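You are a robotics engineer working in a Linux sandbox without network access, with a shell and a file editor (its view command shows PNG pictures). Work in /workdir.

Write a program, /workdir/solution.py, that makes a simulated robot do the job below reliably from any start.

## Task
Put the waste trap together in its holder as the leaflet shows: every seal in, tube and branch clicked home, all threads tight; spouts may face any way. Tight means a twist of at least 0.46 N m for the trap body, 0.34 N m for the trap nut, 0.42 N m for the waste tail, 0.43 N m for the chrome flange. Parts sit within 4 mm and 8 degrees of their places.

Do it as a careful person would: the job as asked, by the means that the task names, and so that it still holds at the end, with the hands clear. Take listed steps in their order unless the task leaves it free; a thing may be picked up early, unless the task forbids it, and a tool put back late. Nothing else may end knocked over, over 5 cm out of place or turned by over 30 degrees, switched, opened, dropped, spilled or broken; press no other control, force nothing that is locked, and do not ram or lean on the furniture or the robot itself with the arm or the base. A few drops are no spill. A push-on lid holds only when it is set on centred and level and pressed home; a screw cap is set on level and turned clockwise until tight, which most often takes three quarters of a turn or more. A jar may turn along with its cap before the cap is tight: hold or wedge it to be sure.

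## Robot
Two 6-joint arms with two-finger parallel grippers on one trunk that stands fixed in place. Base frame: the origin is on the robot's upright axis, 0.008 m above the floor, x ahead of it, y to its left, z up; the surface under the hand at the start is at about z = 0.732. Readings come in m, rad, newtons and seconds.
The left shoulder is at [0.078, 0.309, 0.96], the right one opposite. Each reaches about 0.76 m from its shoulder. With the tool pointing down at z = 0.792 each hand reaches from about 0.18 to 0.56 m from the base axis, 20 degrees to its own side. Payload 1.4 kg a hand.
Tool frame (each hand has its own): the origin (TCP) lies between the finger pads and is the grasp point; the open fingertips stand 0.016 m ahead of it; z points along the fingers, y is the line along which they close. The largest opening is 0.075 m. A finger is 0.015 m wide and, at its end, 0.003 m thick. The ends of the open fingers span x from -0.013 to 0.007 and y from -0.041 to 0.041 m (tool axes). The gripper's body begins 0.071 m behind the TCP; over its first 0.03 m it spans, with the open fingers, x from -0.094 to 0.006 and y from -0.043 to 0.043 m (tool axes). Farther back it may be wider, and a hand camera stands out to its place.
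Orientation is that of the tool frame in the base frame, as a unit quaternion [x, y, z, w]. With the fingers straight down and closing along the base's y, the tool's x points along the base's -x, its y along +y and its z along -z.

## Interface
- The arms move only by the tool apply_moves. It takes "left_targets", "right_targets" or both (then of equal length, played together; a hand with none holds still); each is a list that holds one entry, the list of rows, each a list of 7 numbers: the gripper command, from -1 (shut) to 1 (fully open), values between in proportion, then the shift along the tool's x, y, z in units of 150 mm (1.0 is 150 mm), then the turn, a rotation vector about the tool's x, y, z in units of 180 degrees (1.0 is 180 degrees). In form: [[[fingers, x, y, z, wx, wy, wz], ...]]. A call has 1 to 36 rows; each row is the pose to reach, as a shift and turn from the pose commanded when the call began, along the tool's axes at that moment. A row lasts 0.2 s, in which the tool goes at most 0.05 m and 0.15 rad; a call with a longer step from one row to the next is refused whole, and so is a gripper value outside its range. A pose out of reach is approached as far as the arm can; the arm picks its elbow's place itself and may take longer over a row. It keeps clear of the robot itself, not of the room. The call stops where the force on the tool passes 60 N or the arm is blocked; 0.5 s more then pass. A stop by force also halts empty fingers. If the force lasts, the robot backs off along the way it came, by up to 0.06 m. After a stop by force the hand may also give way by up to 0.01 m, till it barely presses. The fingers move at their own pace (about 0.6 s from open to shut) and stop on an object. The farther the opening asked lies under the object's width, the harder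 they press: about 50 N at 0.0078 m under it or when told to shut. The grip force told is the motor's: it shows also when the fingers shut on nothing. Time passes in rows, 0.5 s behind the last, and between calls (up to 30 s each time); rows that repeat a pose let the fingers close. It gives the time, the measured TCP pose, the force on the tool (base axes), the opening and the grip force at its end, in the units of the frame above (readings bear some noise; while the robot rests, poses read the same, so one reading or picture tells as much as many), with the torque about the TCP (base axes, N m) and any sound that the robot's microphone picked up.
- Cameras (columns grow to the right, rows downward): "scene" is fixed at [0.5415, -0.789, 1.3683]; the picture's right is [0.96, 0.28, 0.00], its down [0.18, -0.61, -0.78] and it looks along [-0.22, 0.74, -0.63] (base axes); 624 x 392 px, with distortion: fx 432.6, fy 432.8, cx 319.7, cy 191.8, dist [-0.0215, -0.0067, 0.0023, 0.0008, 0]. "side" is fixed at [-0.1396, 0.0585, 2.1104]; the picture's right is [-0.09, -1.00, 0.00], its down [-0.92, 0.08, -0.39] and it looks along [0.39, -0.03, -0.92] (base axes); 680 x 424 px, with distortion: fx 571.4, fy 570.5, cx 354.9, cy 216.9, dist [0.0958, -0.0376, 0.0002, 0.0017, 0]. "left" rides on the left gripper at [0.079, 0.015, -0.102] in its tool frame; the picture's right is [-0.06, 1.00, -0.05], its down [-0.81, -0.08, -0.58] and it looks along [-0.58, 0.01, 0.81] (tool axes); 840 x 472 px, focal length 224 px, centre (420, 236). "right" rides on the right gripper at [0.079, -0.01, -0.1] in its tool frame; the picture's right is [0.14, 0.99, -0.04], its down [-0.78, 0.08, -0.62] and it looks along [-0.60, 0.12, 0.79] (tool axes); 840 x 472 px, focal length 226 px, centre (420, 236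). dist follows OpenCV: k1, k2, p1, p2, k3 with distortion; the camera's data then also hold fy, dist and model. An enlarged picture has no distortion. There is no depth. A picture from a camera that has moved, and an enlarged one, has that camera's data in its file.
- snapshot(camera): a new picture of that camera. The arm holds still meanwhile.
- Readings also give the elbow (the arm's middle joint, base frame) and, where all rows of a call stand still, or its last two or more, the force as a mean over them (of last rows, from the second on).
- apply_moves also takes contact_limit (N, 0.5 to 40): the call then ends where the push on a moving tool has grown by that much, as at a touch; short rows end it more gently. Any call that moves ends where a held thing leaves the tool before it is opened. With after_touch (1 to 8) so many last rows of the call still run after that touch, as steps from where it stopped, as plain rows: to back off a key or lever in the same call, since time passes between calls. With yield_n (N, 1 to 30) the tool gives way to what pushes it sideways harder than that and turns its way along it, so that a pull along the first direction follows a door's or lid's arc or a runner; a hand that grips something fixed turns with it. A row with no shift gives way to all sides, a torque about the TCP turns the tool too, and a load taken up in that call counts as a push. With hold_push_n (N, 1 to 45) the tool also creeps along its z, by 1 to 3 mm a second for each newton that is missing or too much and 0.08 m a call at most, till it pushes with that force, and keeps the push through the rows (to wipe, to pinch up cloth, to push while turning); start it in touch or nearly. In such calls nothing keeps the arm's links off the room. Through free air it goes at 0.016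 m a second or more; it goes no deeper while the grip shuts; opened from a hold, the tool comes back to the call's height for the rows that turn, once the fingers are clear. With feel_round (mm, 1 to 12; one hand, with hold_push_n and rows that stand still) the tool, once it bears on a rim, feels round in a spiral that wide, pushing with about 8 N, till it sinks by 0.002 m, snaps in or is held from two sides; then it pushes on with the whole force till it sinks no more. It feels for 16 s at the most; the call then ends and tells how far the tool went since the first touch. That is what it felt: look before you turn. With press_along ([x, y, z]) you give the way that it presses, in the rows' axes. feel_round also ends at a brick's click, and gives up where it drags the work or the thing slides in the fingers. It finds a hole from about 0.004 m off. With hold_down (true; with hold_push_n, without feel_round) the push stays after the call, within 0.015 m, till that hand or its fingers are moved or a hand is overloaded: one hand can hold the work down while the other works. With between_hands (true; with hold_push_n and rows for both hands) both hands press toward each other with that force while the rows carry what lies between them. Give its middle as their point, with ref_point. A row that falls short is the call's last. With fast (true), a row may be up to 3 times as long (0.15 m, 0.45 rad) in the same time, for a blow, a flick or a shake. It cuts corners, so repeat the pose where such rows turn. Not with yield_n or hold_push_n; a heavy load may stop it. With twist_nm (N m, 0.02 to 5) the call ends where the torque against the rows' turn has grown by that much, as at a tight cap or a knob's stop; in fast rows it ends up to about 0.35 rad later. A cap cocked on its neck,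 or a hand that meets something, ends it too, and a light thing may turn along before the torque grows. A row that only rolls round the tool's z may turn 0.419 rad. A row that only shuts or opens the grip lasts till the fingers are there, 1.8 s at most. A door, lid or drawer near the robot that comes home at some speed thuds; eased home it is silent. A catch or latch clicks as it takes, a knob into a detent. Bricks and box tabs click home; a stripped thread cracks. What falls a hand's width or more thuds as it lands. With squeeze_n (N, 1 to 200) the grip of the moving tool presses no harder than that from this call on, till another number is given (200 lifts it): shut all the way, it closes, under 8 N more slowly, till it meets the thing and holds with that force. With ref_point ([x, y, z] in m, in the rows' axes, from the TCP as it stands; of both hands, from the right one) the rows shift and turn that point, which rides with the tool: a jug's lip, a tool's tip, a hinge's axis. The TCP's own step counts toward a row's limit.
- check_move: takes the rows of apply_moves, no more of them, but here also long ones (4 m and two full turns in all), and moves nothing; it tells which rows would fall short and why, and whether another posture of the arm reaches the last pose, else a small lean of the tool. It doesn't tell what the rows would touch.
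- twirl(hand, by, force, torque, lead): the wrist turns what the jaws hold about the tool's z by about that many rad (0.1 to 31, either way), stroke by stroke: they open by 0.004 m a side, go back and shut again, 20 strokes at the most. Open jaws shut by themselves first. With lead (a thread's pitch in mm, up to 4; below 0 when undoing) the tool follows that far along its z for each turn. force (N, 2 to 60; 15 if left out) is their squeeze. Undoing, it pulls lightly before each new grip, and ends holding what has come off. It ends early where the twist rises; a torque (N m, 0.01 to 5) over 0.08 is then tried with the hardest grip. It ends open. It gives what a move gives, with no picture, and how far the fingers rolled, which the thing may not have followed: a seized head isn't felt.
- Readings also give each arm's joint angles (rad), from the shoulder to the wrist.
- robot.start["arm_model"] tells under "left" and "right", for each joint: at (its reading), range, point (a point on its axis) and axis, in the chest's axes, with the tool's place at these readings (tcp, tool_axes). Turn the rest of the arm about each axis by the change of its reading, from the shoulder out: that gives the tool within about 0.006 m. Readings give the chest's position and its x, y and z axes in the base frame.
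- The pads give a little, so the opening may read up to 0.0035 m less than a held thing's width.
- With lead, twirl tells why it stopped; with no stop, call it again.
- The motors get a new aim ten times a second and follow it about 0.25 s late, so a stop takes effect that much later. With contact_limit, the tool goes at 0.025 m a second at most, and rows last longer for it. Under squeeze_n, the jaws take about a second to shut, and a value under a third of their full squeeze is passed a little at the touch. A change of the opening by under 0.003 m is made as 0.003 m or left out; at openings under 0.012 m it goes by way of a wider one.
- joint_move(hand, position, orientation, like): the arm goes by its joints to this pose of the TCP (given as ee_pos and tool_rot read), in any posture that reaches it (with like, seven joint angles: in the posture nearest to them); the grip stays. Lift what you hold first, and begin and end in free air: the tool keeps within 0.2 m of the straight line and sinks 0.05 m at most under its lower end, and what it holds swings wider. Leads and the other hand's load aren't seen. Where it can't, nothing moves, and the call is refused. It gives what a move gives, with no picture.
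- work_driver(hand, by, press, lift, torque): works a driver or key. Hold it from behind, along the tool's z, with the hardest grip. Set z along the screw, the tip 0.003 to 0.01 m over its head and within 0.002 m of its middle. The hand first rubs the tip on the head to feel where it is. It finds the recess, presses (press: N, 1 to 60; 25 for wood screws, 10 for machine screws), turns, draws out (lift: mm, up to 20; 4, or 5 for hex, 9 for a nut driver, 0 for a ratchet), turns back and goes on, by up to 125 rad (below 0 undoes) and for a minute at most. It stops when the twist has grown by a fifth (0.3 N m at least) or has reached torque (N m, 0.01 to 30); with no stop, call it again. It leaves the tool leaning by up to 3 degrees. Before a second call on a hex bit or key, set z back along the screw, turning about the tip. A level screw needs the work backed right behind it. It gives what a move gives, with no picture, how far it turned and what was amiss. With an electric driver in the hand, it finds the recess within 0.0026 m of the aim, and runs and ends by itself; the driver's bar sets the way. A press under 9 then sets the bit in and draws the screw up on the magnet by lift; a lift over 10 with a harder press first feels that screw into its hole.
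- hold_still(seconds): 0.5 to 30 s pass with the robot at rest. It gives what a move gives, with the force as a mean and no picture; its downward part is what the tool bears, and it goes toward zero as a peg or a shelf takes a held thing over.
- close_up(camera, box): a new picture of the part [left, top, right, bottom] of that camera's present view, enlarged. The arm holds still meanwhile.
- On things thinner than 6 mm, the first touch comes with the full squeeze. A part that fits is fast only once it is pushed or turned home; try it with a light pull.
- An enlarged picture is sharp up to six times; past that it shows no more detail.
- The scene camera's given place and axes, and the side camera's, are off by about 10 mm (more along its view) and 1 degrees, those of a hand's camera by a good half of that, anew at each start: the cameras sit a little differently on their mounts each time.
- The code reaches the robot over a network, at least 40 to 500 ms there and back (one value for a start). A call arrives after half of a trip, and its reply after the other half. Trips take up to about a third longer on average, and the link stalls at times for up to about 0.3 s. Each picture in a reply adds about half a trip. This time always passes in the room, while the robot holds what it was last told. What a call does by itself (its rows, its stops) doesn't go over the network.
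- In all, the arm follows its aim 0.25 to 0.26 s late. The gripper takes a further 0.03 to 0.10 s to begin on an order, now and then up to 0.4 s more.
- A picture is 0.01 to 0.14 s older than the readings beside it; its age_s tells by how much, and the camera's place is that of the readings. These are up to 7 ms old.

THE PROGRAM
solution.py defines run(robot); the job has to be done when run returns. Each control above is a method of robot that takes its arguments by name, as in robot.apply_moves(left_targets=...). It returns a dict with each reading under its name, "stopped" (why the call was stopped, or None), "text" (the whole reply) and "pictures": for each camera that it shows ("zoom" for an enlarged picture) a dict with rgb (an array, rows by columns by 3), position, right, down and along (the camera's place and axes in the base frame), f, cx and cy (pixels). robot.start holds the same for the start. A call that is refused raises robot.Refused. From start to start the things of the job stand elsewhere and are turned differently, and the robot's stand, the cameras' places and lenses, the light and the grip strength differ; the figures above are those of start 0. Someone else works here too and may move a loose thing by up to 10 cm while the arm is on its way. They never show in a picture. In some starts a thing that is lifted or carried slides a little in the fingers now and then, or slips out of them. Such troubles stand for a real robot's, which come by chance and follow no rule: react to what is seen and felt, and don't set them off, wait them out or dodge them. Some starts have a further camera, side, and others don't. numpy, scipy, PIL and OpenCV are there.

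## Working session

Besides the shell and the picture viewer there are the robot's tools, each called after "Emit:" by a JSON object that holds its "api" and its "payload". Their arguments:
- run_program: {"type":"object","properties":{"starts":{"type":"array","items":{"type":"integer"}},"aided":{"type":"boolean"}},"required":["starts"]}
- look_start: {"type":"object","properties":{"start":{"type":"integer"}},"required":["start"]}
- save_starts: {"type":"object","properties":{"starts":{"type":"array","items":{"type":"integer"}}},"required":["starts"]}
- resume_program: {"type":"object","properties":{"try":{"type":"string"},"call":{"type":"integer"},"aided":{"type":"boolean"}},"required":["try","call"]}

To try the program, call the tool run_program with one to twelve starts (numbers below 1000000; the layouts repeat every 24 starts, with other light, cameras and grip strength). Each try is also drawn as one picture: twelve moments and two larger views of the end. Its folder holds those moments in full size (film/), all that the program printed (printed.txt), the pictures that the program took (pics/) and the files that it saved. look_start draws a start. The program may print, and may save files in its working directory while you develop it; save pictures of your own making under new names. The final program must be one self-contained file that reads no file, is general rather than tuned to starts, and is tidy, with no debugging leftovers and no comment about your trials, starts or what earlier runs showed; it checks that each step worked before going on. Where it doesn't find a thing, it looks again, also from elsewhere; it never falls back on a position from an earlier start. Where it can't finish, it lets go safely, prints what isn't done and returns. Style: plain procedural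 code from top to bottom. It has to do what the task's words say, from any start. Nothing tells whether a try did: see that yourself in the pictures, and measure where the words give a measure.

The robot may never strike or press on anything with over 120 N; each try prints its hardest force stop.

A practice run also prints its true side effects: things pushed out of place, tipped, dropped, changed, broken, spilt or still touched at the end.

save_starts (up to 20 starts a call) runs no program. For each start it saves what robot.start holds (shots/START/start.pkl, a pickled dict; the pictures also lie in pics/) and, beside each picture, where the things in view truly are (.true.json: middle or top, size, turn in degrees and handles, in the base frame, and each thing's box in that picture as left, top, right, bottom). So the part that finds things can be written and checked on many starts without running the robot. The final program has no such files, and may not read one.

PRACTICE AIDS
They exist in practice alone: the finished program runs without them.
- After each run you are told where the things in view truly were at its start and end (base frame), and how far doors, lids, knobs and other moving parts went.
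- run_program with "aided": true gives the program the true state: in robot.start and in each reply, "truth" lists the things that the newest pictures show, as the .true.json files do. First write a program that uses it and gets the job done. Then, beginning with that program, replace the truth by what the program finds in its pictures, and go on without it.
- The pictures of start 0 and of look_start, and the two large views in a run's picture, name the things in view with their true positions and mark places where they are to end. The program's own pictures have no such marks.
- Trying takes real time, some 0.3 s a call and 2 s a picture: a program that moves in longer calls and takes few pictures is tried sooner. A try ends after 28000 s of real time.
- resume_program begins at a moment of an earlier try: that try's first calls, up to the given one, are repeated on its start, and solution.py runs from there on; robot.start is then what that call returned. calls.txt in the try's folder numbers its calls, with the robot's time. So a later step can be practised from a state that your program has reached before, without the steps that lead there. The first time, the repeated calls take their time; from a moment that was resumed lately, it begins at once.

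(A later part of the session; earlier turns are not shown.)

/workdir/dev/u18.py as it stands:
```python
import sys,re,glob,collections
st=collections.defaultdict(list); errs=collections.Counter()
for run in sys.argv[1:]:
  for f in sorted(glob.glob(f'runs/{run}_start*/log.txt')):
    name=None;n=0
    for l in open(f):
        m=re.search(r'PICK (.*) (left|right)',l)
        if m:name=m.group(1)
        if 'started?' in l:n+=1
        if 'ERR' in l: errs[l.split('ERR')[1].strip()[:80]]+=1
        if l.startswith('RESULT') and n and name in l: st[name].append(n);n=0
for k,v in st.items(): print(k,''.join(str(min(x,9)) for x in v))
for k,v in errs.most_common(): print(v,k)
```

```bash
cd /workdir && for r in 043 045 046; do python3 dev/u18.py $r | cut -c1-220; echo; done; cat dev/u22.py; cat dev/dbg.py | head -120; cat dev/e12.py; cat dev/mk.sh
```

```text
trap body 21111111112
dip tube 11111111111
yellow slip ring 11122451221
trap nut 11111111111
hose branch 11111111111
blue washer 11111111111
waste tail 11111111111
overflow collar 11611113111
chrome flange 11111111111
basin stopper 11111111111
11 The trap is put together.
4 Mishap: the black cup seal is nowhere to be seen.
3 Mishap: the black cup seal is not where it was.
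2 Mishap: the dip tube slipped out of the fingers.
2 Mishap: the waste tail slipped out of the fingers.
2 Mishap: the hose branch is not where it was.
2 Mishap: the overflow collar is not where it was.
1 Mishap: the grasp missed the dip tube.
1 Mishap: the hose branch slipped out of the fingers.
1 Mishap: the orange sink seal does not sit in its place.
1 Mishap: the red pipe seal slipped out of the fingers.
1 Mishap: the overflow collar cannot be gripped as planned.
1 Mishap: the orange sink seal cannot be gripped as planned.
1 Stopped: the black cup seal could not be fitted. Not done: black cup seal, trap 
1 Mishap: the yellow slip ring would not start on the dip tube.
1 Mishap: the grasp missed the red pipe seal.
1 Mishap: the overflow collar slipped out of the fingers.
1 Mishap: the grasp missed the orange sink seal.

trap body 111111112111
dip tube 111111111111
yellow slip ring 141211354115
trap nut 111111111111
hose branch 111111111111
blue washer 111311111111
waste tail 111111111111
overflow collar 111111111111
chrome flange 111141111111
basin stopper 111111111111
12 The trap is put together.
5 Mishap: the dip tube is not where it was.
3 Mishap: the waste tail slipped out of the fingers.
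2 Mishap: the chrome flange is not where it was.
2 Mishap: the basin stopper is not where it was.
2 Mishap: the yellow slip ring would not start on the dip tube.
2 Mishap: the grasp missed the black cup seal.
1 Mishap: the dip tube slipped out of the fingers.
1 Mishap: the basin stopper slipped out of the fingers.
1 Mishap: the basin stopper does not sit in its place.
1 Mishap: the waste tail is not where it was.
1 Mishap: the chrome flange slipped out of the fingers.
1 Mishap: the hose branch is not where it was.
1 Mishap: the trap does not stand as it did.
1 Mishap: the dip tube is nowhere to be seen.
1 Mishap: the waste tail cannot be gripped as planned.
1 Mishap: the grasp missed the overflow collar.

trap body 111111112111
dip tube 111111111111
yellow slip ring 453151262191
trap nut 111111111111
hose branch 111111111111
blue washer 111111111111
waste tail 111111111111
overflow collar 111111111111
chrome flange 531111111111
basin stopper 111111111111
12 The trap is put together.
5 Mishap: the yellow slip ring would not start on the dip tube.
2 Mishap: the grasp missed the red pipe seal.
1 Mishap: the trap nut slipped out of the fingers.
1 Mishap: the trap body is not where it was.
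1 Mishap: the overflow collar cannot be gripped as planned.
1 Mishap: the overflow collar is not where it was.
1 Mishap: the orange sink seal does not sit in its place.
1 Mishap: the grasp missed the orange sink seal.

exec(open('/workdir/dev/ld.py').read())
import collections
def locate_part(part, view, others, reach):
    share=0.0
    for guess in [part] + [moved(part, 0, 14 * DEG * way) for way in heading(np.arange(8) * np.pi / 4)]:
        (seen,), edges = refine(measure([guess], view, others, reach, reach, 4 * DEG)[0], [view], others, tilt_spread=4 * DEG)
        part, share = (seen, edges) if edges > 1.15 * share else (part, share)
        if share > 0.55: break
    return part,share
S=collections.defaultdict(list)
tl=lambda p:np.arccos(p['axis'][2])/DEG
for run in sorted(glob.glob('/workdir/runs/%s_start*'%sys.argv[1])):
    cks=sorted(glob.glob(run+'/ck*.pkl'))
    world.update(pickle.load(open(cks[0],'rb'))[1])
    for f in sorted(glob.glob(run+'/m/*.pkl')):
        d=pickle.load(open(f,'rb'))
        if 'args' in d and d['args'][0]==() and 'tilt_spread' in d['args'][1]:
            n=d['before'][0]['name']; v=unpack(d['view']); T=d['truth'][n]['tilt']
            (h,),s=refine(d['before'],[v],d['others'],tilt_spread=4*DEG)
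            o,so=(d['after'][0],d['share']) if d['share']>s+.05 else (h,s)
            S[n].append(so)
            if so<.55:
                p,sp=locate_part(d['before'][0],v,d['others'],8*MM)
                if sp>so+.05 or so<.33 or abs(tl(o)-T)>5: print(run[-8:],f.split('/')[-1],n,'old %.2f %.0f new %.2f %.0f true %.0f'%(so,tl(o),sp,tl(p),T),np.round((middle_of(p)-middle_of(o))*1e3))
for n,v in S.items(): print(n,len(v),np.round(np.percentile(v,[0,5,25,50,95]),2))


import pickle, time, os
np.set_printoptions(precision=4, suppress=True, linewidth=170)
DBG = dict(n=0, truth={}, log=None, img=0)
def log(*a):
    if DBG['log'] is None: DBG['log'] = open('log.txt', 'w')
    print(*a, file=DBG['log'], flush=True)
def truth_of(reply): return {t['name']: t for t in reply.get('truth', [])}
def r1(v, k=1, d=1): return np.round(np.asarray(v) * k, d).tolist()
def rep(hand, tag=''):
    r = world['reply']; q = read_joints(hand); p = true_pose(hand)[0]
    if 'trap cup' in world.get('parts', {}): p = p - world['parts']['trap cup']['foot']
    log('#%d' % DBG['n'], tag, hand[0], 'p', r1(p, 1e3), 'a-q', r1(world[hand]['aim'] - q, 1 / DEG), 'F', r[hand + '_ft_force'], 'Tz', r[hand + '_ft_torque'][2], 'g', r1(r[hand + '_finger_gap'], 1e3), r[hand + '_gripper_force'], r.get('sound') or r.get('sounds') or '', (r['stopped'] or '')[:90])
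def slim(): return {k: v for k, v in world.items() if k not in ('robot', 'reply', 'filled', 'within')}
def pack(v, q=None):
    v = {k: x for k, x in v.items() if k not in ('tensor', 'maps', 'cache', 'match')}
    v['rgb'] = cv2.imencode('.png', v['rgb'])[1] if q is None else cv2.imencode('.jpg', v['rgb'], [cv2.IMWRITE_JPEG_QUALITY, q, cv2.IMWRITE_JPEG_SAMPLING_FACTOR, cv2.IMWRITE_JPEG_SAMPLING_FACTOR_444])[1]
    return v
def checkpoint(tag):
    pickle.dump((DBG['n'], slim()), open('ck%d.pkl' % DBG['n'], 'wb')); log('CHECKPOINT', DBG['n'], tag)
def restore(robot, path):
    DBG['n'], w = pickle.load(open(path, 'rb')); world.clear(); world.update(w); world.update(robot=robot, reply=robot.start); world.setdefault('missing', set()); world.setdefault('missed', []); world.setdefault('tipped', False); world.setdefault('popped', False); world.setdefault('refuted', []); world.setdefault('spouts', {})
_call = call
def call(control, **a):
    DBG['calls'] = DBG.get('calls', 0) + 1; assert DBG['calls'] < DBG.get('max', 400)
    r = _call(control, **a); DBG['n'] += 1; DBG['truth'].update(truth_of(r))
    for l in r.get('text', '').split('\n'):
        if control not in ('close_up', 'snapshot') and l and not l.startswith(('left', 'right', 'chest', 'time_s', 'stops so far')): log('#%d TEXT' % DBG['n'], l[:DBG.get('w', 90)])
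    return r
_measure = measure
def measure(parts, view, others=(), *a, **k):
    out, share = _measure(parts, view, others, *a, **k); os.makedirs('m', exist_ok=True); DBG['img'] += 1
    pickle.dump(dict(view=pack(view, 93), before=parts, after=out, others=others, share=share, truth=dict(DBG['truth']), args=(a, k)), open('m/%03d_%d.pkl' % (DBG['n'], DBG['img']), 'wb'))
    if DBG.get('verbose', 1): log('  measure', DBG['n'], parts[-1]['name'], 'moved', r1(middle_of(out[-1]) - middle_of(parts[-1]), 1e3), 'tilt', r1(out[-1]['axis'][:2], 1 / DEG), 'share %.2f' % share)
    return out, share
def rel(name):
    T = DBG['truth']
    if name not in T or name not in SEATS or 'trap cup' not in T or SEATS[name][0] not in T: return ''
    base = SEATS[name][0]
    return 'T %s t%s ct%s' % (r1(tpos(name)[0] - tpos(base)[0] - height_of(base) / MM * UP, 1, 0), T[name]['tilt'], T[base]['tilt'])
_settle = settle
def settle(hand, q, *a, **k):
    n = DBG['n']; F = turn(-q[0] * UP); e0 = miss(hand, q); r = _settle(hand, q, *a, **k); log('  settle', DBG['n'] - n, r1(F @ e0, -1e3), r1(F @ miss(hand, q), -1e3)); return r
def sounds():
    return [l[:120] for l in world['reply']['text'].split('\n') if not l.startswith(('left', 'right', 'chest', 'time_s', 'stopped'))] or ''
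def dbg_look(hand, name, tag):
    rep(hand, tag); part = held_part(hand) if world[hand]['load'] else seated(name); measure([part], look_at_joint(hand, part), upper_stack(), 2 * MM, 2 * MM); log('   ', rel(name), 'cup tilt', DBG['truth']['trap cup']['tilt'])
_see_joint = see_joint
def see_joint(hand):
    _see_joint(hand); n = world[hand]['load']['name']; h = held_part(hand); o = h['foot'] + MOUTHS.get(n, 0) * h['axis'] - rim_for(n)
    log('#%d joint' % DBG['n'], r1(o, 1e3), round(askew(h) / DEG), 'F', r1(reading(hand, 'ft_force'), 1, 0), 'ax', r1(stack_axis()[:2], 1 / DEG), rel(n))
_locate_ring = locate_ring
def locate_ring(guesses, view, others, *a, **k):
    part = guesses[0]; out, share = _locate_ring(guesses, view, others, *a, **k); os.makedirs('m', exist_ok=True); DBG['img'] += 1
    pickle.dump(dict(view=pack(view, 93), before=[part], after=[out], others=others, share=share, truth=dict(DBG['truth']), ring=rim_for(part['name'])), open('m/%03d_%d.pkl' % (DBG['n'], DBG['img']), 'wb'))
    return out, share
def yaws(): return 'yaws %s' % [DBG['truth'].get(n, {}).get('yaw') for n in ('trap cup', 'hose branch') if n in world['fitted']]
_pick = pick
def pick(hand, load):
    log('#%d PICK' % DBG['n'], load['name'], hand, 'lean %d' % round(load['lean'] / DEG), load['side'], 't %d' % world['reply']['time_s']); _pick(hand, load); l = world[hand]['load']
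    log('#%d picked' % DBG['n'], 'gap', r1(reading(hand, 'finger_gap'), 1e3), 'off', r1(middle_of(l) - middle_of(load), 1e3), r1(l['axis'] - load['axis'], 1 / DEG))
def tpos(name):
    T = DBG['truth']; t = T[name]; c = np.array(t['centre'], float)
    if name in SPOUTS: c = c - heading(t['yaw'] * DEG) * (t['size'][0] - t['size'][1]) / 2
    return (c - height_of(name) / 2 * UP - T['trap cup']['centre'] + 0.026 * UP) / MM, t['tilt']
_print = print
def print(*a, **k):
    if 'file' in k: _print(*a, **k)
    else: log('#%d ERR' % DBG['n'], *a)
_fit = fit
def fit(name):
    try: _fit(name)
    finally: log('RESULT', name, rel(name), 'seat', SEATS[name][1], 't %d' % world['reply']['time_s'], time.strftime('%H:%M:%S'))
    checkpoint(name)
def dbg_joint(hand):
    keep = dict(world['parts']), world[hand]['load']; log('   (dbg)'); see_joint(hand); world['parts'], world[hand]['load'] = keep
def dbg_views(views):
    pickle.dump(([pack(v, 93) for v in views], slim(), dict(DBG['truth'])), open('views%d.pkl' % DBG['n'], 'wb'))
def begin(robot):
    s = int(os.getcwd().split('start')[-1]); wake(robot); DBG['truth'].update(truth_of(robot.start)); f = '/workdir/dev/sv/%d.pkl' % s
    if os.path.exists(f):
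        w = pickle.load(open(f, 'rb'))[1]; world.update({k: w[k] for k in ('board', 'parts', 'bars')})
        for h in HANDS: world[h]['fit'] = w[h]['fit']; go(h, [park_joints(h)], gap=.05)
    else:
        survey(); pickle.dump((0, slim()), open('sv.pkl', 'wb'))
    log('BEGIN', time.strftime('%H:%M:%S')); return s
if 'run' in globals():
    _run = run
    def run(robot):
        import traceback
        try: _run(robot)
        except Exception: log('CRASH', traceback.format_exc()); _print('CRASH')
        log('SPOUTS', {n: round((azimuth_of(v) / DEG - DBG['truth'][n]['yaw'] + 180) % 360 - 180) for n, v in world['spouts'].items() if n in DBG['truth'] and n in SPOUTS})
        log('FINAL', {n.split()[0 if n in RINGS else -1]: rel(n) for n in SEATS if n in world['fitted']})
_survey = survey
def survey():
    s = int(os.getcwd().split('start')[-1]); f = '/workdir/dev/sv/%d.pkl' % s
    DBG.update(max=1400, verbose=0, w=200); DBG['truth'].update(truth_of(world['reply']))
    if os.path.exists(f) and 'gamma' in pickle.load(open(f, 'rb'))[1]['left']:
        w = pickle.load(open(f, 'rb'))[1]; world.update({k: w[k] for k in ('board', 'parts', 'bars')})
        for h in HANDS: world[h].update(fit=w[h]['fit'], gamma=w[h]['gamma']); go(h, [park_joints(h)], gap=.05)
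    else:
        views = _survey(); pickle.dump((0, slim()), open('sv.pkl', 'wb')); dbg_views(views)
        T = DBG['truth']; log('SURVEY', r1(world['left']['gamma'], 1, 2), 'min %.2f' % min(p['score'] for p in world['parts'].values()), 'off', [n for n, p in world['parts'].items() if n in T and np.linalg.norm((middle_of(p) - T[n]['centre'])[:2]) > .05], 'lacking', [n for n in SECTIONS if n not in world['parts']])
    log('BEGIN', time.strftime('%H:%M:%S')); checkpoint('survey')
#!/bin/sh
# usage: mk.sh dev/eN.py  -> solution.py = src + debug hooks + experiment
cd /workdir; cat src/[a-z]_*.py dev/dbg.py "$@" > solution.py; python3 -m py_compile solution.py
```

```bash
cd /workdir && cat src/e_fit.py
```

```text
def section(name):
    return np.array(SECTIONS[name], float) * MM


def height_of(name):
    return section(name)[:, 1].max()


def radius_of(name):
    return section(name)[:, 0].max()


def solid(name, foot, axis=UP):
    return dict(name=name, foot=np.array(foot, float), axis=np.array(axis, float), spout=np.zeros(3))


def middle_of(part):
    return part["foot"] + part["axis"] * height_of(part["name"]) / 2


def top_of(part):
    return part["foot"] + part["axis"] * height_of(part["name"])


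def extent(part):
    """The heights of a part's lowest and highest points."""
    radii, heights = section(part["name"]).T
    levels, spreads = part["foot"][2] + heights * part["axis"][2], radii * np.hypot(*part["axis"][:2])
    return (levels - spreads).min(), (levels + spreads).max()


def is_lying(part):
    return abs(part["axis"][2]) < 0.7


def turned_over(part):
    return dict(part, foot=top_of(part), axis=-part["axis"])


def across_axes(axis):
    first = unit(np.cross(axis, [0.6, 0.8, 0.0] if abs(axis[2]) > 0.5 else UP))
    return first, np.cross(axis, first)


def box_around(part, margin):
    first, second = across_axes(part["axis"])
    angles = np.arange(8)[:, None] * np.pi / 4
    rim = (radius_of(part["name"]) + margin) * (np.cos(angles) * first + np.sin(angles) * second)
    return part["foot"] + np.r_[rim - margin * part["axis"], rim + (height_of(part["name"]) + margin) * part["axis"]]


def cylinders_of(part):
    """Cylinders (foot, axis, radius, length) that enclose a part and its spout."""
    shapes = [(part["foot"], part["axis"], radius_of(part["name"]), height_of(part["name"]))]
    if part["spout"].any():
        height, radius, reach = SPOUTS[part["name"]]
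        shapes.append((part["foot"] + height * part["axis"] + 0.02 * part["spout"], part["spout"], radius, reach - 0.02))
    return shapes


def cylinder_distance(points, foot, axis, radius, length):
    offset = points - foot
    along = offset @ axis
    out = np.sqrt(np.maximum(np.einsum("...i,...i", offset, offset) - along ** 2, 0)) - radius
    beyond = np.abs(along - length / 2) - length / 2
    return np.hypot(np.maximum(out, 0), np.maximum(beyond, 0)) + np.minimum(np.maximum(out, beyond), 0)


# ---------------------------------------------------------------- fitting a part's edges to a picture

def inside_part(part, points):
    filled = world.setdefault("filled", {})
    if part["name"] not in filled:
        corners = np.int32(np.round(section(part["name"]) / (0.1 * MM)))
        filled[part["name"]] = cv2.erode(cv2.fillPoly(np.zeros((800, 400), np.uint8), [corners + 2], 1), np.ones((5, 5))) > 0
    offset = points - part["foot"]
    height = offset @ part["axis"]
    radius = np.sqrt(np.maximum((offset ** 2).sum(-1) - height ** 2, 0))
    return filled[part["name"]][np.clip(height * 1e4 + 2.5, 0, 799).astype(int), np.clip(radius * 1e4 + 2.5, 5, 399).astype(int)]


def behind_hand(view, points):
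    position, axes, _ = arm_at(view["hand"], view["q"])
    start = (points - position) @ axes
    way = (view["place"] - position) @ axes - start
    half = view["gap"] / 2
    pieces = [[(0, -side, 0, -half), (0, side, 0.35, half + 0.009), (1, 0, 0, 0.008), (0, 0, 1, 0.017), (-1, 0, 1, 0.019)]
              for side in (-1, 1)]
    pieces.append([(0, 0, 1, -0.055), (1, 0, 0, 0.014), (0, 1, 0, 0.07), (0, -1, 0, 0.07), (-1, 0, 0, 0.1)])
    hidden = np.zeros(len(points), bool)
    for planes in map(np.array, pieces):
        slope = way @ planes[:, :3].T
        meet = (planes[:, 3] - start @ planes[:, :3].T) / np.where(np.abs(slope) < 1e-9, 1e-9, slope)
        hidden |= np.where(slope < 0, meet, 0).max(1) < np.where(slope >= 0, meet, 1).min(1)
    return hidden


def in_picture(view, points, border=3):
    pixels = project(view, points)
    return ((pixels > border) & (pixels < np.array(view["rgb"].shape[1::-1]) - 1 - border)).all(-1)


def visible_edges(part, view, others=(), spacing=1.5 * MM):
    """Points on the part's rims and flanks that the view can show, and the edges' directions there."""
    corners, axis = section(part["name"]), part["axis"]
    eye = view["place"] - part["foot"]
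    toward = unit(eye - (eye @ axis) * axis)
    sideways, points, directions = np.cross(axis, toward), [], []
    for (radius, height), (next_radius, next_height) in zip(corners, np.roll(corners, -1, axis=0)):
        if radius > 0:
            angles = np.linspace(0, 2 * np.pi, int(2 * np.pi * radius / spacing), endpoint=False)[:, None]
            points.append(height * axis + radius * (np.cos(angles) * toward + np.sin(angles) * sideways))
            directions.append(np.cos(angles) * sideways - np.sin(angles) * toward)
        if radius == next_radius > 0 and next_height - height > 2.5 * MM and eye @ toward > 1.5 * radius:
            heights = np.arange(height + spacing / 4, next_height, spacing / 2)[:, None]
            cos = radius / (eye @ toward)
            for side in (-1, 1):
                points.append(heights * axis + radius * (cos * toward + side * np.sqrt(1 - cos ** 2) * sideways))
                directions.append(axis + 0 * heights)
    points, directions = part["foot"] + np.concatenate(points), np.concatenate(directions)
    keep = in_picture(view, points) & ~behind_hand(view, points)
    points, directions = points[keep], directions[keep]
    lengths = np.r_[np.arange(0.5, 12, 0.7), np.arange(12, 90, 1.5)][:, None, None] * MM
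    sight = points + lengths * unit(view["place"] - points)
    keep = ~np.any([inside_part(thing, sight).any(0) for thing in (part, *others)], axis=0)
    return points[keep], directions[keep]


def edge_normals(view, points, directions):
    along = unit(project(view, points + 0.1 * MM * directions) - project(view, points))
    return along[..., ::-1] * [1, -1]


def edge_tensor(rgb, blur):
    """Products of the colour gradients, (xx, xy, yy) per pixel, in units of the picture's grain."""
    smooth = cv2.GaussianBlur(np.float32(rgb), (0, 0), blur)
    dx, dy = cv2.Scharr(smooth, -1, 1, 0) / 32, cv2.Scharr(smooth, -1, 0, 1) / 32
    tensor = np.stack([(dx * dx).sum(-1), (dx * dy).sum(-1), (dy * dy).sum(-1)], -1)
    return tensor / np.float32(4 * np.median(tensor[::3, ::3, 0] + tensor[::3, ::3, 2]) + 2.0)


def edge_strength(tensor, normals):
    x, y = normals[..., 0], normals[..., 1]
    across = tensor[..., 0] * x * x + 2 * tensor[..., 1] * x * y + tensor[..., 2] * y * y
    along = tensor[..., 0] + tensor[..., 2] - across
    return np.maximum(np.sqrt(np.maximum(across, 0)) - 1.5 * np.sqrt(np.maximum(along, 0)), 0)


def nearest_edges(view, pixels, normals, reach):
    """For each point, how many pixels along its normal the likeliest edge lies, and how clear that is."""
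    if "tensor" not in view:
        view["tensor"] = edge_tensor(view["rgb"], 0.9)
    steps = np.arange(-np.ceil(reach) - 1, np.ceil(reach) + 1.5, 0.5)
    spots = np.float32(pixels[:, None] + steps[:, None] * normals[:, None])
    strength = edge_strength(cv2.remap(view["tensor"], spots, None, cv2.INTER_LINEAR), normals[:, None])
    before, here, after = strength[:, :-2], strength[:, 1:-1], strength[:, 2:]
    clear = np.where((here >= before) & (here > after), here / (here + 2), 0)
    rows, best = np.arange(len(pixels)), (clear * np.exp(-0.7 * (steps[1:-1] / reach) ** 2)).argmax(1)
    before, here, after = before[rows, best], here[rows, best], after[rows, best]
    return steps[1:-1][best] + 0.25 * np.clip((after - before) / np.maximum(2 * here - before - after, 1e-6), -1, 1), clear[rows, best]


def pixels_per_metre(view, point):
    return view["f"] / ((point - view["place"]) @ view["axes"][:, 2])


def moved(part, shift, rotation=np.zeros(3), pivot=None):
    pivot, matrix = middle_of(part) if pivot is None else pivot, turn(rotation)
    return dict(part, foot=pivot + shift + matrix @ (part["foot"] - pivot), axis=matrix @ part["axis"], spout=matrix @ part["spout"])


def edge_maps(view, shrink):
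    """For twelve directions, how much clearer than its surroundings an edge is at each pixel of the shrunk picture."""
    small = cv2.resize(view["rgb"], None, fx=shrink, fy=shrink, interpolation=cv2.INTER_AREA)
    tensor, maps = edge_tensor(small, 0.8), []
    for angle in np.arange(12) * np.pi / 12:
        strength = edge_strength(tensor, np.float32([np.cos(angle), np.sin(angle)]))
        strength = strength / (strength + 2)
        maps.append(cv2.GaussianBlur(strength, (0, 0), 0.8) - cv2.GaussianBlur(strength, (0, 0), 5))
    return maps


def direction_bins(view, points, directions):
    normals = edge_normals(view, points, directions)
    return np.round(np.arctan2(normals[..., 1], normals[..., 0]) * 12 / np.pi).astype(int) % 12


def rough_shift(view, points, directions, sideways, depth):
    """The shift of some edges, within the limits across and along the view, that best covers the picture's edges."""
    if len(points) < 10:
        return np.zeros(3)
    centre = points.mean(0)
    shrink = min(1.0, 2000 / pixels_per_metre(view, centre))
    reach = int(sideways * shrink * pixels_per_metre(view, centre)) + 1
    maps = [np.pad(one, reach + 40) for one in edge_maps(view, shrink)]
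    last_pixel = np.array(maps[0].shape[::-1]) - 2 * reach - 1
    bins, offsets = direction_bins(view, points, directions), np.arange(-reach, reach + 1)
    likely = 1 - 0.2 * (offsets[:, None] ** 2 + offsets ** 2) / reach ** 2
    line, best = unit(centre - view["place"]), (-np.inf, np.zeros(3))
    for farther in np.linspace(-depth, depth, 2 * int(depth / (0.012 * np.linalg.norm(centre - view["place"]))) + 3):
        pixels = np.round((project(view, points + farther * line) + 0.5) * shrink - 0.5).astype(int) + 40
        total = np.zeros_like(likely)
        for (column, row), direction in zip(np.clip(pixels, 0, last_pixel), bins):
            total += maps[direction][row:row + len(offsets), column:column + len(offsets)]
        total *= likely * (1 - 0.1 * (farther / depth) ** 2)
        row, column = np.unravel_index(total.argmax(), total.shape)
        if total.max() > best[0]:
            there = centre + farther * line
            across = view["axes"][:, :2] @ offsets[[column, row]] / (shrink * pixels_per_metre(view, there))
            best = (total.max(), farther * line + across)
    return best[1]


def fit_edges(sightings, pivot, shift_spread, tilt_spread, reaches=(1.5, 1.0, 0.7, 0.5, 0.4), finder=nearest_edges):
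    """Shift and turn about the pivot that bring edges (view, points, directions) onto those in the pictures.

    The third result is the share of the edges that were found.
    """
    spread, total = np.r_[np.broadcast_to(shift_spread, 3), np.broadcast_to(tilt_spread, 3)], np.zeros(6)
    sightings = [sighting for sighting in sightings if len(sighting[1]) >= 10]
    if not sightings:
        return total[:3], total[3:], 0.0
    for reach in reaches:
        matrix, slopes, misses, weights = turn(total[3:]), [], [], []
        for view, points, directions in sightings:
            levers, scale = (points - pivot) @ matrix.T, pixels_per_metre(view, pivot)
            points = pivot + total[:3] + levers
            pixels, normals = project(view, points), edge_normals(view, points, directions @ matrix.T)
            miss, clear = finder(view, pixels, normals, max(reach * MM * scale, 1.0 + reach))
            slope = np.transpose([((project(view, points + 1e-5 * e) - pixels) * normals).sum(1) * 1e5 for e in np.eye(3)])
            blur = max(0.35 * reach * MM * scale, 0.5)
            slopes.append(np.c_[slope, np.cross(levers, slope)] / blur)
            misses.append(miss / blur)
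            weights.append(clear)
        slopes, misses, weights, step = np.concatenate(slopes), np.concatenate(misses), np.concatenate(weights), np.zeros(6)
        for _ in range(4):
            weighted = slopes * (0.3 * weights / (1 + (misses - slopes @ step) ** 2) ** 2)[:, None]
            step = np.linalg.solve(weighted.T @ slopes + np.diag(spread ** -2.0), weighted.T @ misses - total / spread ** 2)
        total += step
    return total[:3], total[3:], float(np.mean(np.minimum(2 * weights, 1) * (np.abs(misses - slopes @ step) < 1.5)))


def group_edges(parts, view, others, spacing=1.5 * MM):
    edges = [visible_edges(part, view, [p for p in (*parts, *others) if p is not part], spacing) for part in parts]
    return np.concatenate([e[0] for e in edges]), np.concatenate([e[1] for e in edges])


def refine(parts, views, others=(), shift_spread=5 * MM, tilt_spread=0.5 * DEG, **options):
    """Move a rigid group of parts onto the edges in the views. Returns it and the share of its edges that were found."""
    pivot = middle_of(parts[-1])
    sightings = [(view, *group_edges(parts, view, others)) for view in views]
    shift, rotation, share = fit_edges(sightings, pivot, shift_spread, tilt_spread, **options)
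    return [moved(part, shift, rotation, pivot) for part in parts], share


def measure(parts, view, others=(), sideways=8 * MM, depth=8 * MM, tilt_spread=0.5 * DEG):
    """Find a rigid group of parts near where it is expected in a view."""
    shift = rough_shift(view, *group_edges(parts, view, others, 2 * MM), sideways, depth)
    return refine([moved(part, shift) for part in parts], [view], others, tilt_spread=tilt_spread)
```

```bash
cd /workdir && for f in runs/046_start123 runs/046_start126 runs/045_start129; do echo == $f; awk '/PICK chrome/{on=1} /RESULT chrome/{on=0} on' $f/log.txt | grep -E 'PICK|picked|joint|started' | cut -c1-170 | head -24; done
```

```text
== runs/046_start123
#571 PICK chrome flange left lean 50 0 t 984
#577 picked gap 56.1 off [-0.1, -0.4, 0.7] [0.0, -1.4, 0.0]
#579 joint [6.4, -2.3, 37.7] 14 F [-1.0, 0.0, -1.0] ax [0.8, 0.0] T [1.0, 0.0, 37.0] t14 ct0
#582 joint [1.8, -0.8, 6.4] 12 F [-1.0, 1.0, -0.0] ax [0.4, 0.2] T [-2.0, 1.0, 7.0] t13 ct0
#587 joint [6.5, -2.2, 9.0] 12 F [1.0, 0.0, 0.0] ax [0.5, 0.1] T [0.0, 2.0, 9.0] t13 ct0
#591 joint [6.3, -0.8, 9.2] 9 F [-0.0, 0.0, -1.0] ax [0.5, 0.2] T [-3.0, 2.0, 10.0] t13 ct0
#603 started? 0 [5.2, -1.6] askew 2 T [-3.0, 0.0, 1.0] t5 ct0 T [1.0, 0.0, -2.0] t3 ct0
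#609 joint [5.2, -3.7, 7.6] 13 F [0.0, -0.0, 0.0] ax [0.6, 0.2] T [-8.0, 1.0, 7.0] t17 ct0
#614 joint [3.8, -2.4, 8.6] 13 F [3.0, -0.0, 0.0] ax [0.6, 0.3] T [-9.0, 2.0, 7.0] t16 ct1
#625 started? 1 [3.5, -0.6] askew 1 T [-6.0, 1.0, 0.0] t4 ct2 T [-1.0, 0.0, -2.0] t1 ct2
#629 joint [0.1, 0.1, 9.3] 13 F [-1.0, 1.0, -0.0] ax [0.6, 0.2] T [-9.0, 3.0, 10.0] t17 ct0
#632 joint [3.8, -2.1, 9.3] 14 F [-1.0, 1.0, -1.0] ax [0.5, 0.2] T [-6.0, 1.0, 10.0] t18 ct0
#643 started? 2 [12.5, -14.0] askew 3 T [-2.0, 1.0, -12.0] t4 ct4 T [-1.0, 1.0, -3.0] t1 ct4
#647 joint [8.8, -3.3, 10.4] 14 F [0.0, -1.0, -1.0] ax [0.9, -0.1] T [-2.0, 3.0, 11.0] t19 ct0
#651 joint [2.0, -0.5, 8.8] 13 F [-0.0, 1.0, -1.0] ax [0.9, -0.1] T [-8.0, 5.0, 10.0] t18 ct0
#654 joint [3.1, -2.6, 10.4] 13 F [-2.0, 1.0, -2.0] ax [0.7, 0.1] T [-7.0, 3.0, 11.0] t18 ct0
#665 started? 3 [2.2, -0.7] askew 1 T [-4.0, 2.0, 2.0] t6 ct0 T [0.0, 0.0, -2.0] t3 ct0
#670 joint [0.4, -0.7, 7.7] 13 F [-1.0, -0.0, -2.0] ax [0.8, -0.1] T [-7.0, 4.0, 9.0] t18 ct0
#673 joint [5.3, -2.7, 9.9] 14 F [0.0, -0.0, -0.0] ax [0.7, 0.0] T [-4.0, 3.0, 11.0] t19 ct0
#676 joint [1.2, -0.1, 5.5] 14 F [-1.0, -1.0, -0.0] ax [1.0, -0.2] T [-6.0, 4.0, 7.0] t18 ct0
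#683 started? 4 [1.3, -5.4] askew 1 T [-1.0, 1.0, -2.0] t5 ct1 T [0.0, 0.0, -2.0] t3 ct1
== runs/046_start126
#553 PICK chrome flange right lean 50 0 t 1074
#560 picked gap 55.6 off [-2.2, 0.6, 4.4] [-0.9, -1.2, 1.1]
#562 joint [2.7, 3.8, 33.5] 13 F [-1.0, -1.0, -1.0] ax [1.5, 0.5] T [-4.0, -1.0, 33.0] t16 ct0
#568 joint [1.9, 3.2, 6.3] 12 F [0.0, 0.0, -1.0] ax [1.2, -0.2] T [-3.0, -2.0, 7.0] t15 ct0
#576 started? 0 [2.2, -1.8] askew 1 T [-1.0, -3.0, -1.0] t3 ct0 T [-1.0, -1.0, -3.0] t4 ct0
#583 joint [4.0, 1.8, 9.8] 14 F [-0.0, -0.0, -2.0] ax [1.3, -0.1] T [-2.0, -4.0, 10.0] t16 ct0
#592 started? 1 [3.4, -2.0] askew 1 T [-1.0, -2.0, 0.0] t4 ct0 T [0.0, 0.0, -3.0] t3 ct0
#597 joint [2.5, 1.7, 7.9] 13 F [-0.0, 1.0, -1.0] ax [1.2, -0.5] T [-4.0, -4.0, 8.0] t16 ct0
#605 started? 2 [5.6, -12.5] askew 1 T [0.0, -1.0, -11.0] t2 ct2 T [0.0, -1.0, -2.0] t5 ct2
== runs/045_start129
#597 PICK chrome flange left lean 54 0 t 1073
#605 picked gap 55.8 off [-2.0, 0.2, 1.9] [-0.3, 0.3, 0.4]
#607 joint [-2.9, 1.4, 9.4] 10 F [1.0, -1.0, -1.0] ax [-0.0, 0.3] T [-9.0, 3.0, 9.0] t11 ct0
#612 joint [3.4, -2.4, 6.0] 13 F [1.0, -1.0, -1.0] ax [-0.4, 0.5] T [-4.0, 0.0, 5.0] t15 ct0
#619 started? 0 [7.7, -3.0] askew 1 T [0.0, -1.0, -8.0] t9 ct2 T [-1.0, 0.0, -3.0] t2 ct2
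#626 joint [-0.5, -0.3, 10.0] 14 F [-0.0, 1.0, 3.0] ax [0.6, 0.5] T [-11.0, 4.0, 3.0] t6 ct0
#631 joint [2.3, -2.4, 10.3] 14 F [0.0, 0.0, -1.0] ax [0.8, 0.3] T [-8.0, 2.0, 3.0] t7 ct0
#642 started? 1 [2.8, 4.2] askew 2 T [-4.0, 2.0, -1.0] t6 ct1 T [0.0, 0.0, -3.0] t3 ct1
#649 joint [6.5, -6.5, 10.4] 13 F [0.0, -1.0, 2.0] ax [0.3, 0.6] T [-6.0, 3.0, 2.0] t5 ct0
#654 joint [5.3, -4.8, 10.3] 12 F [-1.0, 1.0, -2.0] ax [0.4, 0.7] T [-6.0, 5.0, 2.0] t4 ct2
#659 joint [5.5, -6.9, 10.5] 11 F [0.0, -1.0, 1.0] ax [0.5, 0.7] T [-6.0, 5.0, 1.0] t3 ct3
#671 started? 2 [2.3, -2.1] askew 1 T [-1.0, 1.0, -9.0] t7 ct6 T [-2.0, 2.0, -4.0] t8 ct6
#679 joint [2.4, 3.5, 4.2] 8 F [-0.0, 0.0, -1.0] ax [-0.8, 1.7] T [-1.0, 7.0, 1.0] t8 ct4
#681 joint [-5.5, 7.4, 6.5] 11 F [-1.0, 0.0, -1.0] ax [0.4, 0.6] T [-11.0, 11.0, 4.0] t9 ct0
#685 joint [-1.4, -1.2, 3.6] 12 F [0.0, -1.0, -2.0] ax [0.4, 0.6] T [-4.0, 1.0, 2.0] t12 ct0
#690 started? 3 [0.5, -9.6] askew 3 T [0.0, 0.0, -10.0] t3 ct0 T [0.0, 0.0, -4.0] t1 ct0
```

```bash
cd /workdir && cat dev/ld.py | head -40 && sed -n 1,110p src/h_plan.py
```

```text
import glob,pickle,sys,os
for _f in sorted(glob.glob('/workdir/src/[a-y]_*.py')): exec(compile(open(_f).read(),_f,'exec'))
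np.set_printoptions(precision=3,suppress=True,linewidth=200)
def load(run,name='data.pkl'):
    d=pickle.load(open(f'/workdir/runs/{run}/{name}','rb')); world.clear(); world.update(d['world']); return d
def mont(out,ims,cols,sc=1,labels=None):
    ims=[cv2.resize(i,None,fx=sc,fy=sc,interpolation=cv2.INTER_AREA) for i in ims]
    H=max(i.shape[0] for i in ims);W=max(i.shape[1] for i in ims)
    g=np.zeros((-(-len(ims)//cols)*H,cols*W,3),np.uint8)
    for k,i in enumerate(ims):
        y,x=k//cols*H,k%cols*W; g[y:y+i.shape[0],x:x+i.shape[1]]=i
        cv2.putText(g,str(labels[k] if labels else k),(x+3,y+14),0,.45,(255,0,255),1)
    cv2.imwrite(out,g[:,:,::-1])
def draw(view,parts,others=(),im=None,col=(255,0,0),rad=1):
    im=view['rgb'].copy() if im is None else im
    P,_=group_edges(parts,view,others)
    for u in project(view,P): cv2.circle(im,(int(round(u[0]*16)),int(round(u[1]*16))),rad*16 if rad else 6,col,-1,cv2.LINE_AA,4)
    return im
def tsolid(t):
    c=np.array([*t['centre'][:2],t['foot_top_z'][0]])
    if t['name'] in('trap body','hose branch','overflow collar'): c=c-heading(t['yaw']*DEG)*(t['size'][0]-t['size'][1])/2
    return solid(t['name'],c)
def unpack(v):
    if v['rgb'].ndim<3: v['rgb']=cv2.imdecode(v['rgb'],1)
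    return v
sys.path.insert(0,'/workdir/dev'); import truth as TR, time
def survey_data(s):
    d=load(f'008_start{s}'); f=pickle.load(open(f'/workdir/runs/008_start{s}/fit.pkl','rb'))
    for h in HANDS: world[h]['fit']=f[h]
    T=TR.truth(s); T.update(d['truth'])
    return [locate_camera(unpack(v)) for v in d['views']],T
def rigid(A,B,scale=False):
    a,b=A.mean(0),B.mean(0); U,S,Vt=np.linalg.svd((B-b).T@(A-a)); D=np.eye(len(a)); D[-1,-1]=np.linalg.det(U@Vt); R=U@D@Vt
    k=(S*np.diag(D)).sum()/((A-a)**2).sum() if scale else 1
    return k*R,b-k*R@a
def top_map(views,parts,area=None):
    area=world['board']['area'] if area is None else area; z=board_height()+.014
    w=view_weights(views,area,z)**2; w/=w.sum(0)+1e-6; im=np.uint8(sum(a[...,None]*from_above(v,v['rgb'],area,z) for v,a in zip(views,w)))
    u=lambda p:tuple(int(x) for x in np.round((p[:2]-area[0])/CELL)[::-1])
    for p in parts:


# ---------------------------------------------------------------- keeping clear of things

# Spheres (x, y, z, radius) in mm along the tool's axes; a finger's y counts from its pad.
FINGER_SPHERES = np.array([(x, radius - 0.3, z, radius) for z, radius, xs in [
    (14.5, 1.5, (5, 0, -5)), (8, 2.5, (4.5, -4, -11)), (0, 3.5, (3.5, -7, -17)), (-12, 5, (2.5, -12, -26)),
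    (-28, 9, (0, -19, -38)), (-48, 13, (-3, -28, -53)), (-70, 15, (-5, -40, -72))] for x in xs]) * MM
HAND_SPHERES = np.array([(-19, 20, -90, 30), (-19, -20, -90, 30), (-69, 20, -90, 30), (-69, -20, -90, 30), (-44, 0, -125, 46),
                         (-44, 0, -166, 48), (20, 0, -120, 24), (50, 0, -114, 22)]) * MM


def load_spheres(load):
    name, (first, second) = load["name"], across_axes(load["axis"])
    angles, size = np.arange(10)[:, None] * np.pi / 5, min(6 * MM, height_of(name) / 2)
    rim = (radius_of(name) - size) * (np.cos(angles) * first + np.sin(angles) * second)
    spheres = [np.c_[load["foot"] + rim + height * load["axis"], np.full(10, size)] for height in (size, height_of(name) - size)]
    return np.vstack(spheres + [np.r_[foot + axis * (length - radius / 2), 1.2 * radius] for foot, axis, radius, length in cylinders_of(load)[1:]])


def box_distance(points, half):
    outside = np.abs(points) - half
    return np.linalg.norm(np.maximum(outside, 0), axis=-1) + np.minimum(outside.max(-1), 0)


def room_distance(points, ignore):
    """Distance from the parts, their bars, the holder, the leaflet, what stands beside the board, and the robot's trunk."""
    board, along = world["board"], world["board"]["axes"][:, 1]
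    shapes = [shape for name, part in world["parts"].items() if name not in world["fitted"] for shape in cylinders_of(part)[name in ignore:]]
    for part in (part for part in stack() if part["name"] not in ignore):
        shapes += cylinders_of(part) + [spout for error in (-20, 20) for spout in cylinders_of(moved(part, 0, error * DEG * UP))[1:]]
    for ring_place in world["bars"]:
        half = radius_of(ring_place["name"]) + 5 * MM
        shapes.append((ring_place["foot"] - 6 * MM * UP - half * along, along, 7.5 * MM, 2 * half))
    local = (points - board["centre"]) @ board["axes"]
    far, aside, high = local[..., 0], np.abs(local[..., 1]), local[..., 2]
    nearest = np.minimum.reduce([
        box_distance(local - [0.0425, 0, 0], [0.05, 0.05, 0.016]),
        np.maximum.reduce([0.47 * (high + 0.011) - 0.88 * (far - 0.194), aside - 0.25, high - 0.27]),
        np.maximum.reduce([0.8 * high - 0.6 * (far - 0.21), 0.2 - far, high - 0.27]),
        np.maximum.reduce([0.85 * (high - 0.015) - 0.53 * (aside - 0.405), 0.405 - aside, -0.12 - far, high - 0.2]),
        box_distance(points - [0, 0, 0.82], [0.172, 0.47, 0.043])])
    for shape in shapes:
        nearest = np.minimum(nearest, cylinder_distance(points, *shape))
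    return nearest


def clearance(hand, q, gap, load=None, ignore=(), landing=False):
    """How near the arm at joint angles q, and what it holds, come to anything.

    In a landing the fingers and their load may come right down to the board.
    """
    position, axes, joints = arm_at(hand, q)
    finger = FINGER_SPHERES + [0, gap / 2, 0, 0]
    low = np.vstack([finger, finger * [1, -1, 1, 1]] + ([load_spheres(load)] if load else []))
    lens, frame = world[hand]["mount"]
    camera = [np.r_[lens + world[hand]["fit"][6:9] * MM - behind * frame[:, 2], 18 * MM] for behind in (7 * MM, 26 * MM)]
    local = np.vstack([low, HAND_SPHERES, *camera])
    forearm = np.array([[0, 0, 1, 0], [0, 0.25, 0.75, 0], [0, 0.5, 0.5, 0]]) @ joints
    motor = joints[..., 3, :] + 0.063 * np.cross(unit(joints[..., 3, :] - joints[..., 2, :]), heading(q[..., 0] + np.pi / 2))
    centres = np.concatenate([position[..., None, :] + local[:, :3] @ np.swapaxes(axes, -1, -2), forearm, motor[..., None, :]], -2)
    radii = np.r_[local[:, 3], 0.05, 0.045, 0.045, 0.04]
    over_board = centres[..., 2] - board_height() - radii
    if landing:
        leeway = np.where(np.arange(len(low)) < 2 * len(finger), 1 * MM, 6 * MM)
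        over_board[..., :len(low)] = 5 * (over_board[..., :len(low)] + leeway)
    return np.minimum(room_distance(centres, ignore) - radii, over_board).min(-1)


def free_path(hand, goal, gap):
    """Waypoints to true joint angles that keep clear of everything."""
    start, state, rng = true_joints(hand), world[hand], np.random.default_rng(0)

    def free(q):
        return clearance(hand, q, max(gap, state["gap"]), state["load"])

    def raised(q, count):
        position, axes, _ = arm_at(hand, q)
        shifts = rng.uniform(0.01, 0.2, (count, 1)) * UP - rng.uniform(-0.02, 0.16, (count, 1)) * heading(q[0])
        return joints_for(hand, position + shifts, np.broadcast_to(axes, (count, 3, 3)))

    def costs(vias):
        corners = np.concatenate([np.broadcast_to(start, vias[:, :1].shape), vias, np.broadcast_to(goal, vias[:, :1].shape)], 1)
        path = np.concatenate([np.linspace(corners[:, i], corners[:, i + 1], 10 + 8 * (i == 1), axis=1) for i in range(3)], 1)
        places = arm_at(hand, path)[0]
        wanted = np.minimum.reduce([np.full(path.shape[:2], 0.025)] + [
            min(free(end), 0.025) - 0.002 + 0.25 * np.linalg.norm(places - arm_at(hand, end)[0], axis=-1) for end in (start, goal)])
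        lacking = np.maximum(wanted - free(path), 0).max(1)
        astray = np.maximum(beyond_board(places) + 0.04, 0).mean(1) * (state["load"] is not None)
        return lacking, 200 * lacking + np.linalg.norm(np.diff(places, axis=1), axis=-1).sum(1) + 10 * astray

    vias = np.linspace(start, goal, 4)[None, 1:3]
    if costs(vias)[0][0] > 0:
        middle = raised((start + goal) / 2, 30)
        vias = np.concatenate([vias, np.stack([middle, (middle + 3 * goal) / 4], 1), np.stack([raised(start, 70), raised(goal, 70)], 1)])
        vias = np.clip(vias, JOINT_LOW + 0.08, JOINT_HIGH - 0.08)
        vias = vias[[costs(vias)[1].argmin()]]
    return [*vias[0], goal]


def travel(hand, goal, gap=None, rest=0):
    gap = world[hand]["gap"] if gap is None else gap
    for _ in range(3):
        if world[hand]["stopped"]:
            renew_command(hand)
        if go(hand, free_path(hand, goal, gap), gap=gap, rest=rest):
            rise(hand, 0.04)
        elif np.abs(world[hand]["aim"] - read_joints(hand)).max() < 4 * DEG:
            return
        world[hand]["stopped"] = True
```

```bash
cd /workdir && sed -n 110,290p src/h_plan.py
```

```text
        world[hand]["stopped"] = True
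    raise RuntimeError(f"something is in the {hand} arm's way")


def park(hand):
    if np.abs(true_joints(hand) - park_joints(hand)).max() > 0.15:
        travel(hand, park_joints(hand))


def nearest_hand(spot):
    return HANDS[int(spot[1] < 0)]


def take_turn(hand):
    """Only one arm is over the board at a time."""
    park(HANDS[hand == "left"])


# ---------------------------------------------------------------- choosing grasps and viewpoints

# Where a part is held, across its top, across its foot or by its wall:
# height of the fingertips over its foot, and its width there, in mm.
GRIPS = {"trap body": (53.5, 41.3), "dip tube": (48, 32), "yellow slip ring": (-4.5, 40), "trap nut": (6, 50.8),
         "hose branch": (42.5, 41.4), "blue washer": (-5, 51), "waste tail": (25, 38.8), "overflow collar": (5.5, 51),
         "chrome flange": (15, 58), "basin stopper": (16, 15)}
FOOT_GRIPS = {"trap body": (13, 59), "dip tube": (22, 32), "trap nut": (18, 50.8), "hose branch": (9, 41), "waste tail": (16, 51),
              "chrome flange": (15, 30.8), "basin stopper": (8, 22.8)}
WALL_GRIPS = {"black cup seal": (-1.2, 3.3), "red pipe seal": (-1.2, 3), "blue washer": (-1.2, 3.9), "orange sink seal": (-0.5, 6.5)}
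EITHER_WAY_UP = (*RINGS, "overflow collar")
LEANS = np.r_[-175:50:5, 50:60:2, 60:181:5]  # finest where the arm is at the end of its reach


def is_soft(name):
    """Whether a ring has to be taken by its wall to stay round. The washer, taken off its bar, also does in a grip across."""
    return name in WALL_GRIPS and not (name == "blue washer" and world["washer on bar"])


def grip_on(name):
    return np.multiply((WALL_GRIPS if is_soft(name) else GRIPS)[name], MM)


def opening_for(load):
    return min(FULL_GAP, load["width"] + (11 if load["side"] else 15 if load["name"] == "dip tube" else 22) * MM)


def as_held(name, lean, side=0):
    """A part in the tool's frame when the fingers lean by that much against its axis; a seal stands out to one side."""
    axis = np.array([-np.sin(lean), 0, -np.cos(lean)])
    height = grip_on(name)[0] + 6.6 * MM * abs(np.sin(lean)) + 8 * MM * np.cos(lean)
    aside = side * (radius_of(name) - grip_on(name)[1] / 2)
    return dict(solid(name, PINCH - height * axis + [0, aside, 0], axis), lean=lean, side=side, width=grip_on(name)[1])


def by_foot(load):
    """The same hold, moved to the part's foot."""
    height, width = np.multiply(FOOT_GRIPS[load["name"]], MM)
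    height += 8 * MM * np.cos(load["lean"]) - 6.6 * MM * abs(np.sin(load["lean"]))
    return dict(load, foot=PINCH - height * load["axis"], width=width)


def by_spout(load):
    """The same hold, moved to the end of the part's spout."""
    (height, radius, reach), spout = SPOUTS[load["name"]], np.cross(load["axis"], [0, 1, 0])
    return dict(load, foot=PINCH - (height + 5 * MM) * load["axis"] - (reach - 6 * MM) * spout, spout=spout, width=2 * radius)


def ways_to_hold(name, leans):
    return [as_held(name, lean * DEG, side) for lean in leans for side in ((-1, 1) if is_soft(name) else (0,))]


def tips_under(load):
    """How far the fingertips reach below a held part's foot."""
    return ((load["foot"] - FINGER_OUTLINE[3:5]) @ load["axis"]).max()


def tilted_to(axis):
    """The shortest turn from upright to the axis."""
    return turn(unit(np.cross(UP, axis) + [1e-9, 0, 0]) * np.arccos(np.clip(axis[2], -1, 1)))


def joints_holding(hand, load, foot, spin, axis=UP):
    """Joint angles that bring a held part to a place; spin is the tool's azimuth about the part's axis."""
    across = unit(np.array([0, 1, 0]) - load["axis"][1] * load["axis"])
    axes = tilted_to(axis) @ turn(np.multiply.outer(spin, UP)) @ np.array([np.cross(across, load["axis"]), across, load["axis"]])
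    position = foot - axes @ load["foot"]
    return joints_for(hand, position, np.broadcast_to(axes, (*position.shape, 3)))


def strain(hand, q, gap, load=None, ignore=()):
    """A cost for joint angles: high near obstacles and joint limits, infinite where the arm cannot be."""
    room = np.minimum(joint_room(q), joint_room(q - world[hand]["fit"][:6] * DEG))
    cost, possible = np.full(room.shape, np.inf), room > 0.03
    if possible.any():
        free, (_, _, bend, _, yaw, roll) = clearance(hand, q[possible], gap, load, ignore, landing=True), q[possible].T
        cost[possible] = (np.where(free > -2 * MM, 4 * np.exp(-np.maximum(free, -0.01) / (3.5 * MM)), np.inf)
                          + 2 * np.exp(-room[possible] / 0.1) + 3 * np.maximum(1.25 - bend, 0) ** 2 + 0.3 * yaw ** 2 + 0.1 * roll ** 2)
    return cost


SPINS = np.arange(-180, 180, 8) * DEG


def best_spin(hand, load, pose, rise, ignore=(), carried=False, staying=False):
    """Cost and spin of the best way to hold a part in a pose and at some height above that.

    With staying, the way in which the hand already stands over it is favoured.
    """
    support = board_height() + (0 if is_lying(pose) else max(tips_under(load) + 3 * MM, 0))
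    sunk = max(support - extent(pose)[0], -6 * MM * is_lying(pose))
    feet = pose["foot"] + (sunk + np.array([0, 0.5, 1])[:, None, None] * rise) * UP
    q = joints_holding(hand, load, feet, SPINS, pose["axis"])
    cost = strain(hand, q, opening_for(load), load if carried else None, (load["name"], *ignore)).max(0)
    cost = np.maximum(cost, strain(hand, q[0], load["width"], None, (load["name"], *ignore)))
    if load["spout"].any() and not carried:
        cost += (np.linalg.norm(arm_at(hand, q[0])[1] @ load["spout"] - pose["spout"], axis=1) / (12 * DEG)) ** 4
    if staying:
        cost -= 2 * np.exp(-(np.abs(q[2] - true_joints(hand)).max(1) / 0.4) ** 2)
    return cost.min(), SPINS[cost.argmin()]


def hover_height(part):
    """How far over its grasp the hand first looks at a part."""
    return 0.03 + max(0.0, extent(part)[1] - (part["foot"] + grip_on(part["name"])[0] * part["axis"])[2])


def over_trap(part):
    return np.linalg.norm((middle_of(part) - world["parts"]["trap cup"]["foot"])[:2]) < 0.035


def on_bar(part):
    return part["foot"][2] > board_height() + BAR_HEIGHT / 2 and not over_trap(part)


def best_grasp(hand, load, part, staying=False):
    """The best way to get a part as it lies into this hold: cost, the pose that it is taken to have, and spin."""
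    poses = [(0.0, part)]
    gripped = part["foot"] + sum(((PINCH - load["foot"]) @ load[way]) * part[way] for way in ("axis", "spout"))
    if is_lying(part):
        poses += [((angle / 3) ** 2, moved(part, 0, angle * DEG * UP, gripped)) for angle in (-10, -5, 5, 10)]
        if part["name"] in EITHER_WAY_UP:
            poses += [(cost, turned_over(pose)) for cost, pose in poses]
    elif 0 < part["axis"][2] < np.cos(3 * DEG):
        poses.append((np.arccos(part["axis"][2]) / (10 * DEG), moved(part, 0, -turn_vector(tilted_to(part["axis"])), gripped)))
    options = []
    missed = sum(2 * np.exp(-((load["lean"] - lean) / 0.2) ** 2) for *hold, lean in world["missed"] if hold == [hand, load["side"]])
    for extra, pose in poses:
        ignore = world["fitted"] if over_trap(pose) and not load["side"] else ()
        cost, spin = best_spin(hand, load, pose, hover_height(pose), ignore, staying=staying)
        options.append((cost + extra + missed, pose, spin))
    return min(options, key=lambda option: option[0])


def viewpoints(hand, spot, lowest, seed=0):
    """Free joint angles at which a hand, at least so high over a spot, has that in view, and its lines of sight to it."""
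    rng = np.random.default_rng(seed)
    axes = tool_axes(rng.uniform(-np.pi, np.pi, 9000), rng.uniform(-30, 40, 9000) * DEG)
    position = spot + rng.uniform([-0.2, -0.2, lowest], [0.15, 0.2, lowest + 0.09], (9000, 3))
    place, frame = world[hand]["mount"]
    sight = spot - position - axes @ place
    seen = np.einsum("ni,nij->nj", unit(sight), axes @ frame)
    q = joints_for(hand, position, axes)
    usable = (joint_room(q) > 0.12) & (np.abs(seen[:, 0]) < 0.45) & (seen[:, 1] < -0.15) & (seen[:, 1] > -0.5) & (seen[:, 2] > 0)
    usable[usable] = clearance(hand, q[usable], world[hand]["gap"]) > 0.02
    return q[usable], sight[usable]


def view_from_above(hand, spot, taken=()):
    """Take a wide picture of a spot from a steep and near viewpoint that differs from those of the views taken."""
    q, sight = viewpoints(hand, spot, 0.11, len(taken))
    worth = -unit(sight)[:, 2] - 2 * np.linalg.norm(sight, axis=1)
    for view in taken:
        worth -= 0.6 * np.exp(-(np.linalg.norm(unit(sight) - unit(spot - view["place"]), axis=1) / 0.45) ** 2)
    if not len(q):
        return []
    take_turn(hand)
    travel(hand, q[worth.argmax()], rest=2)
    return [look(hand)]
```

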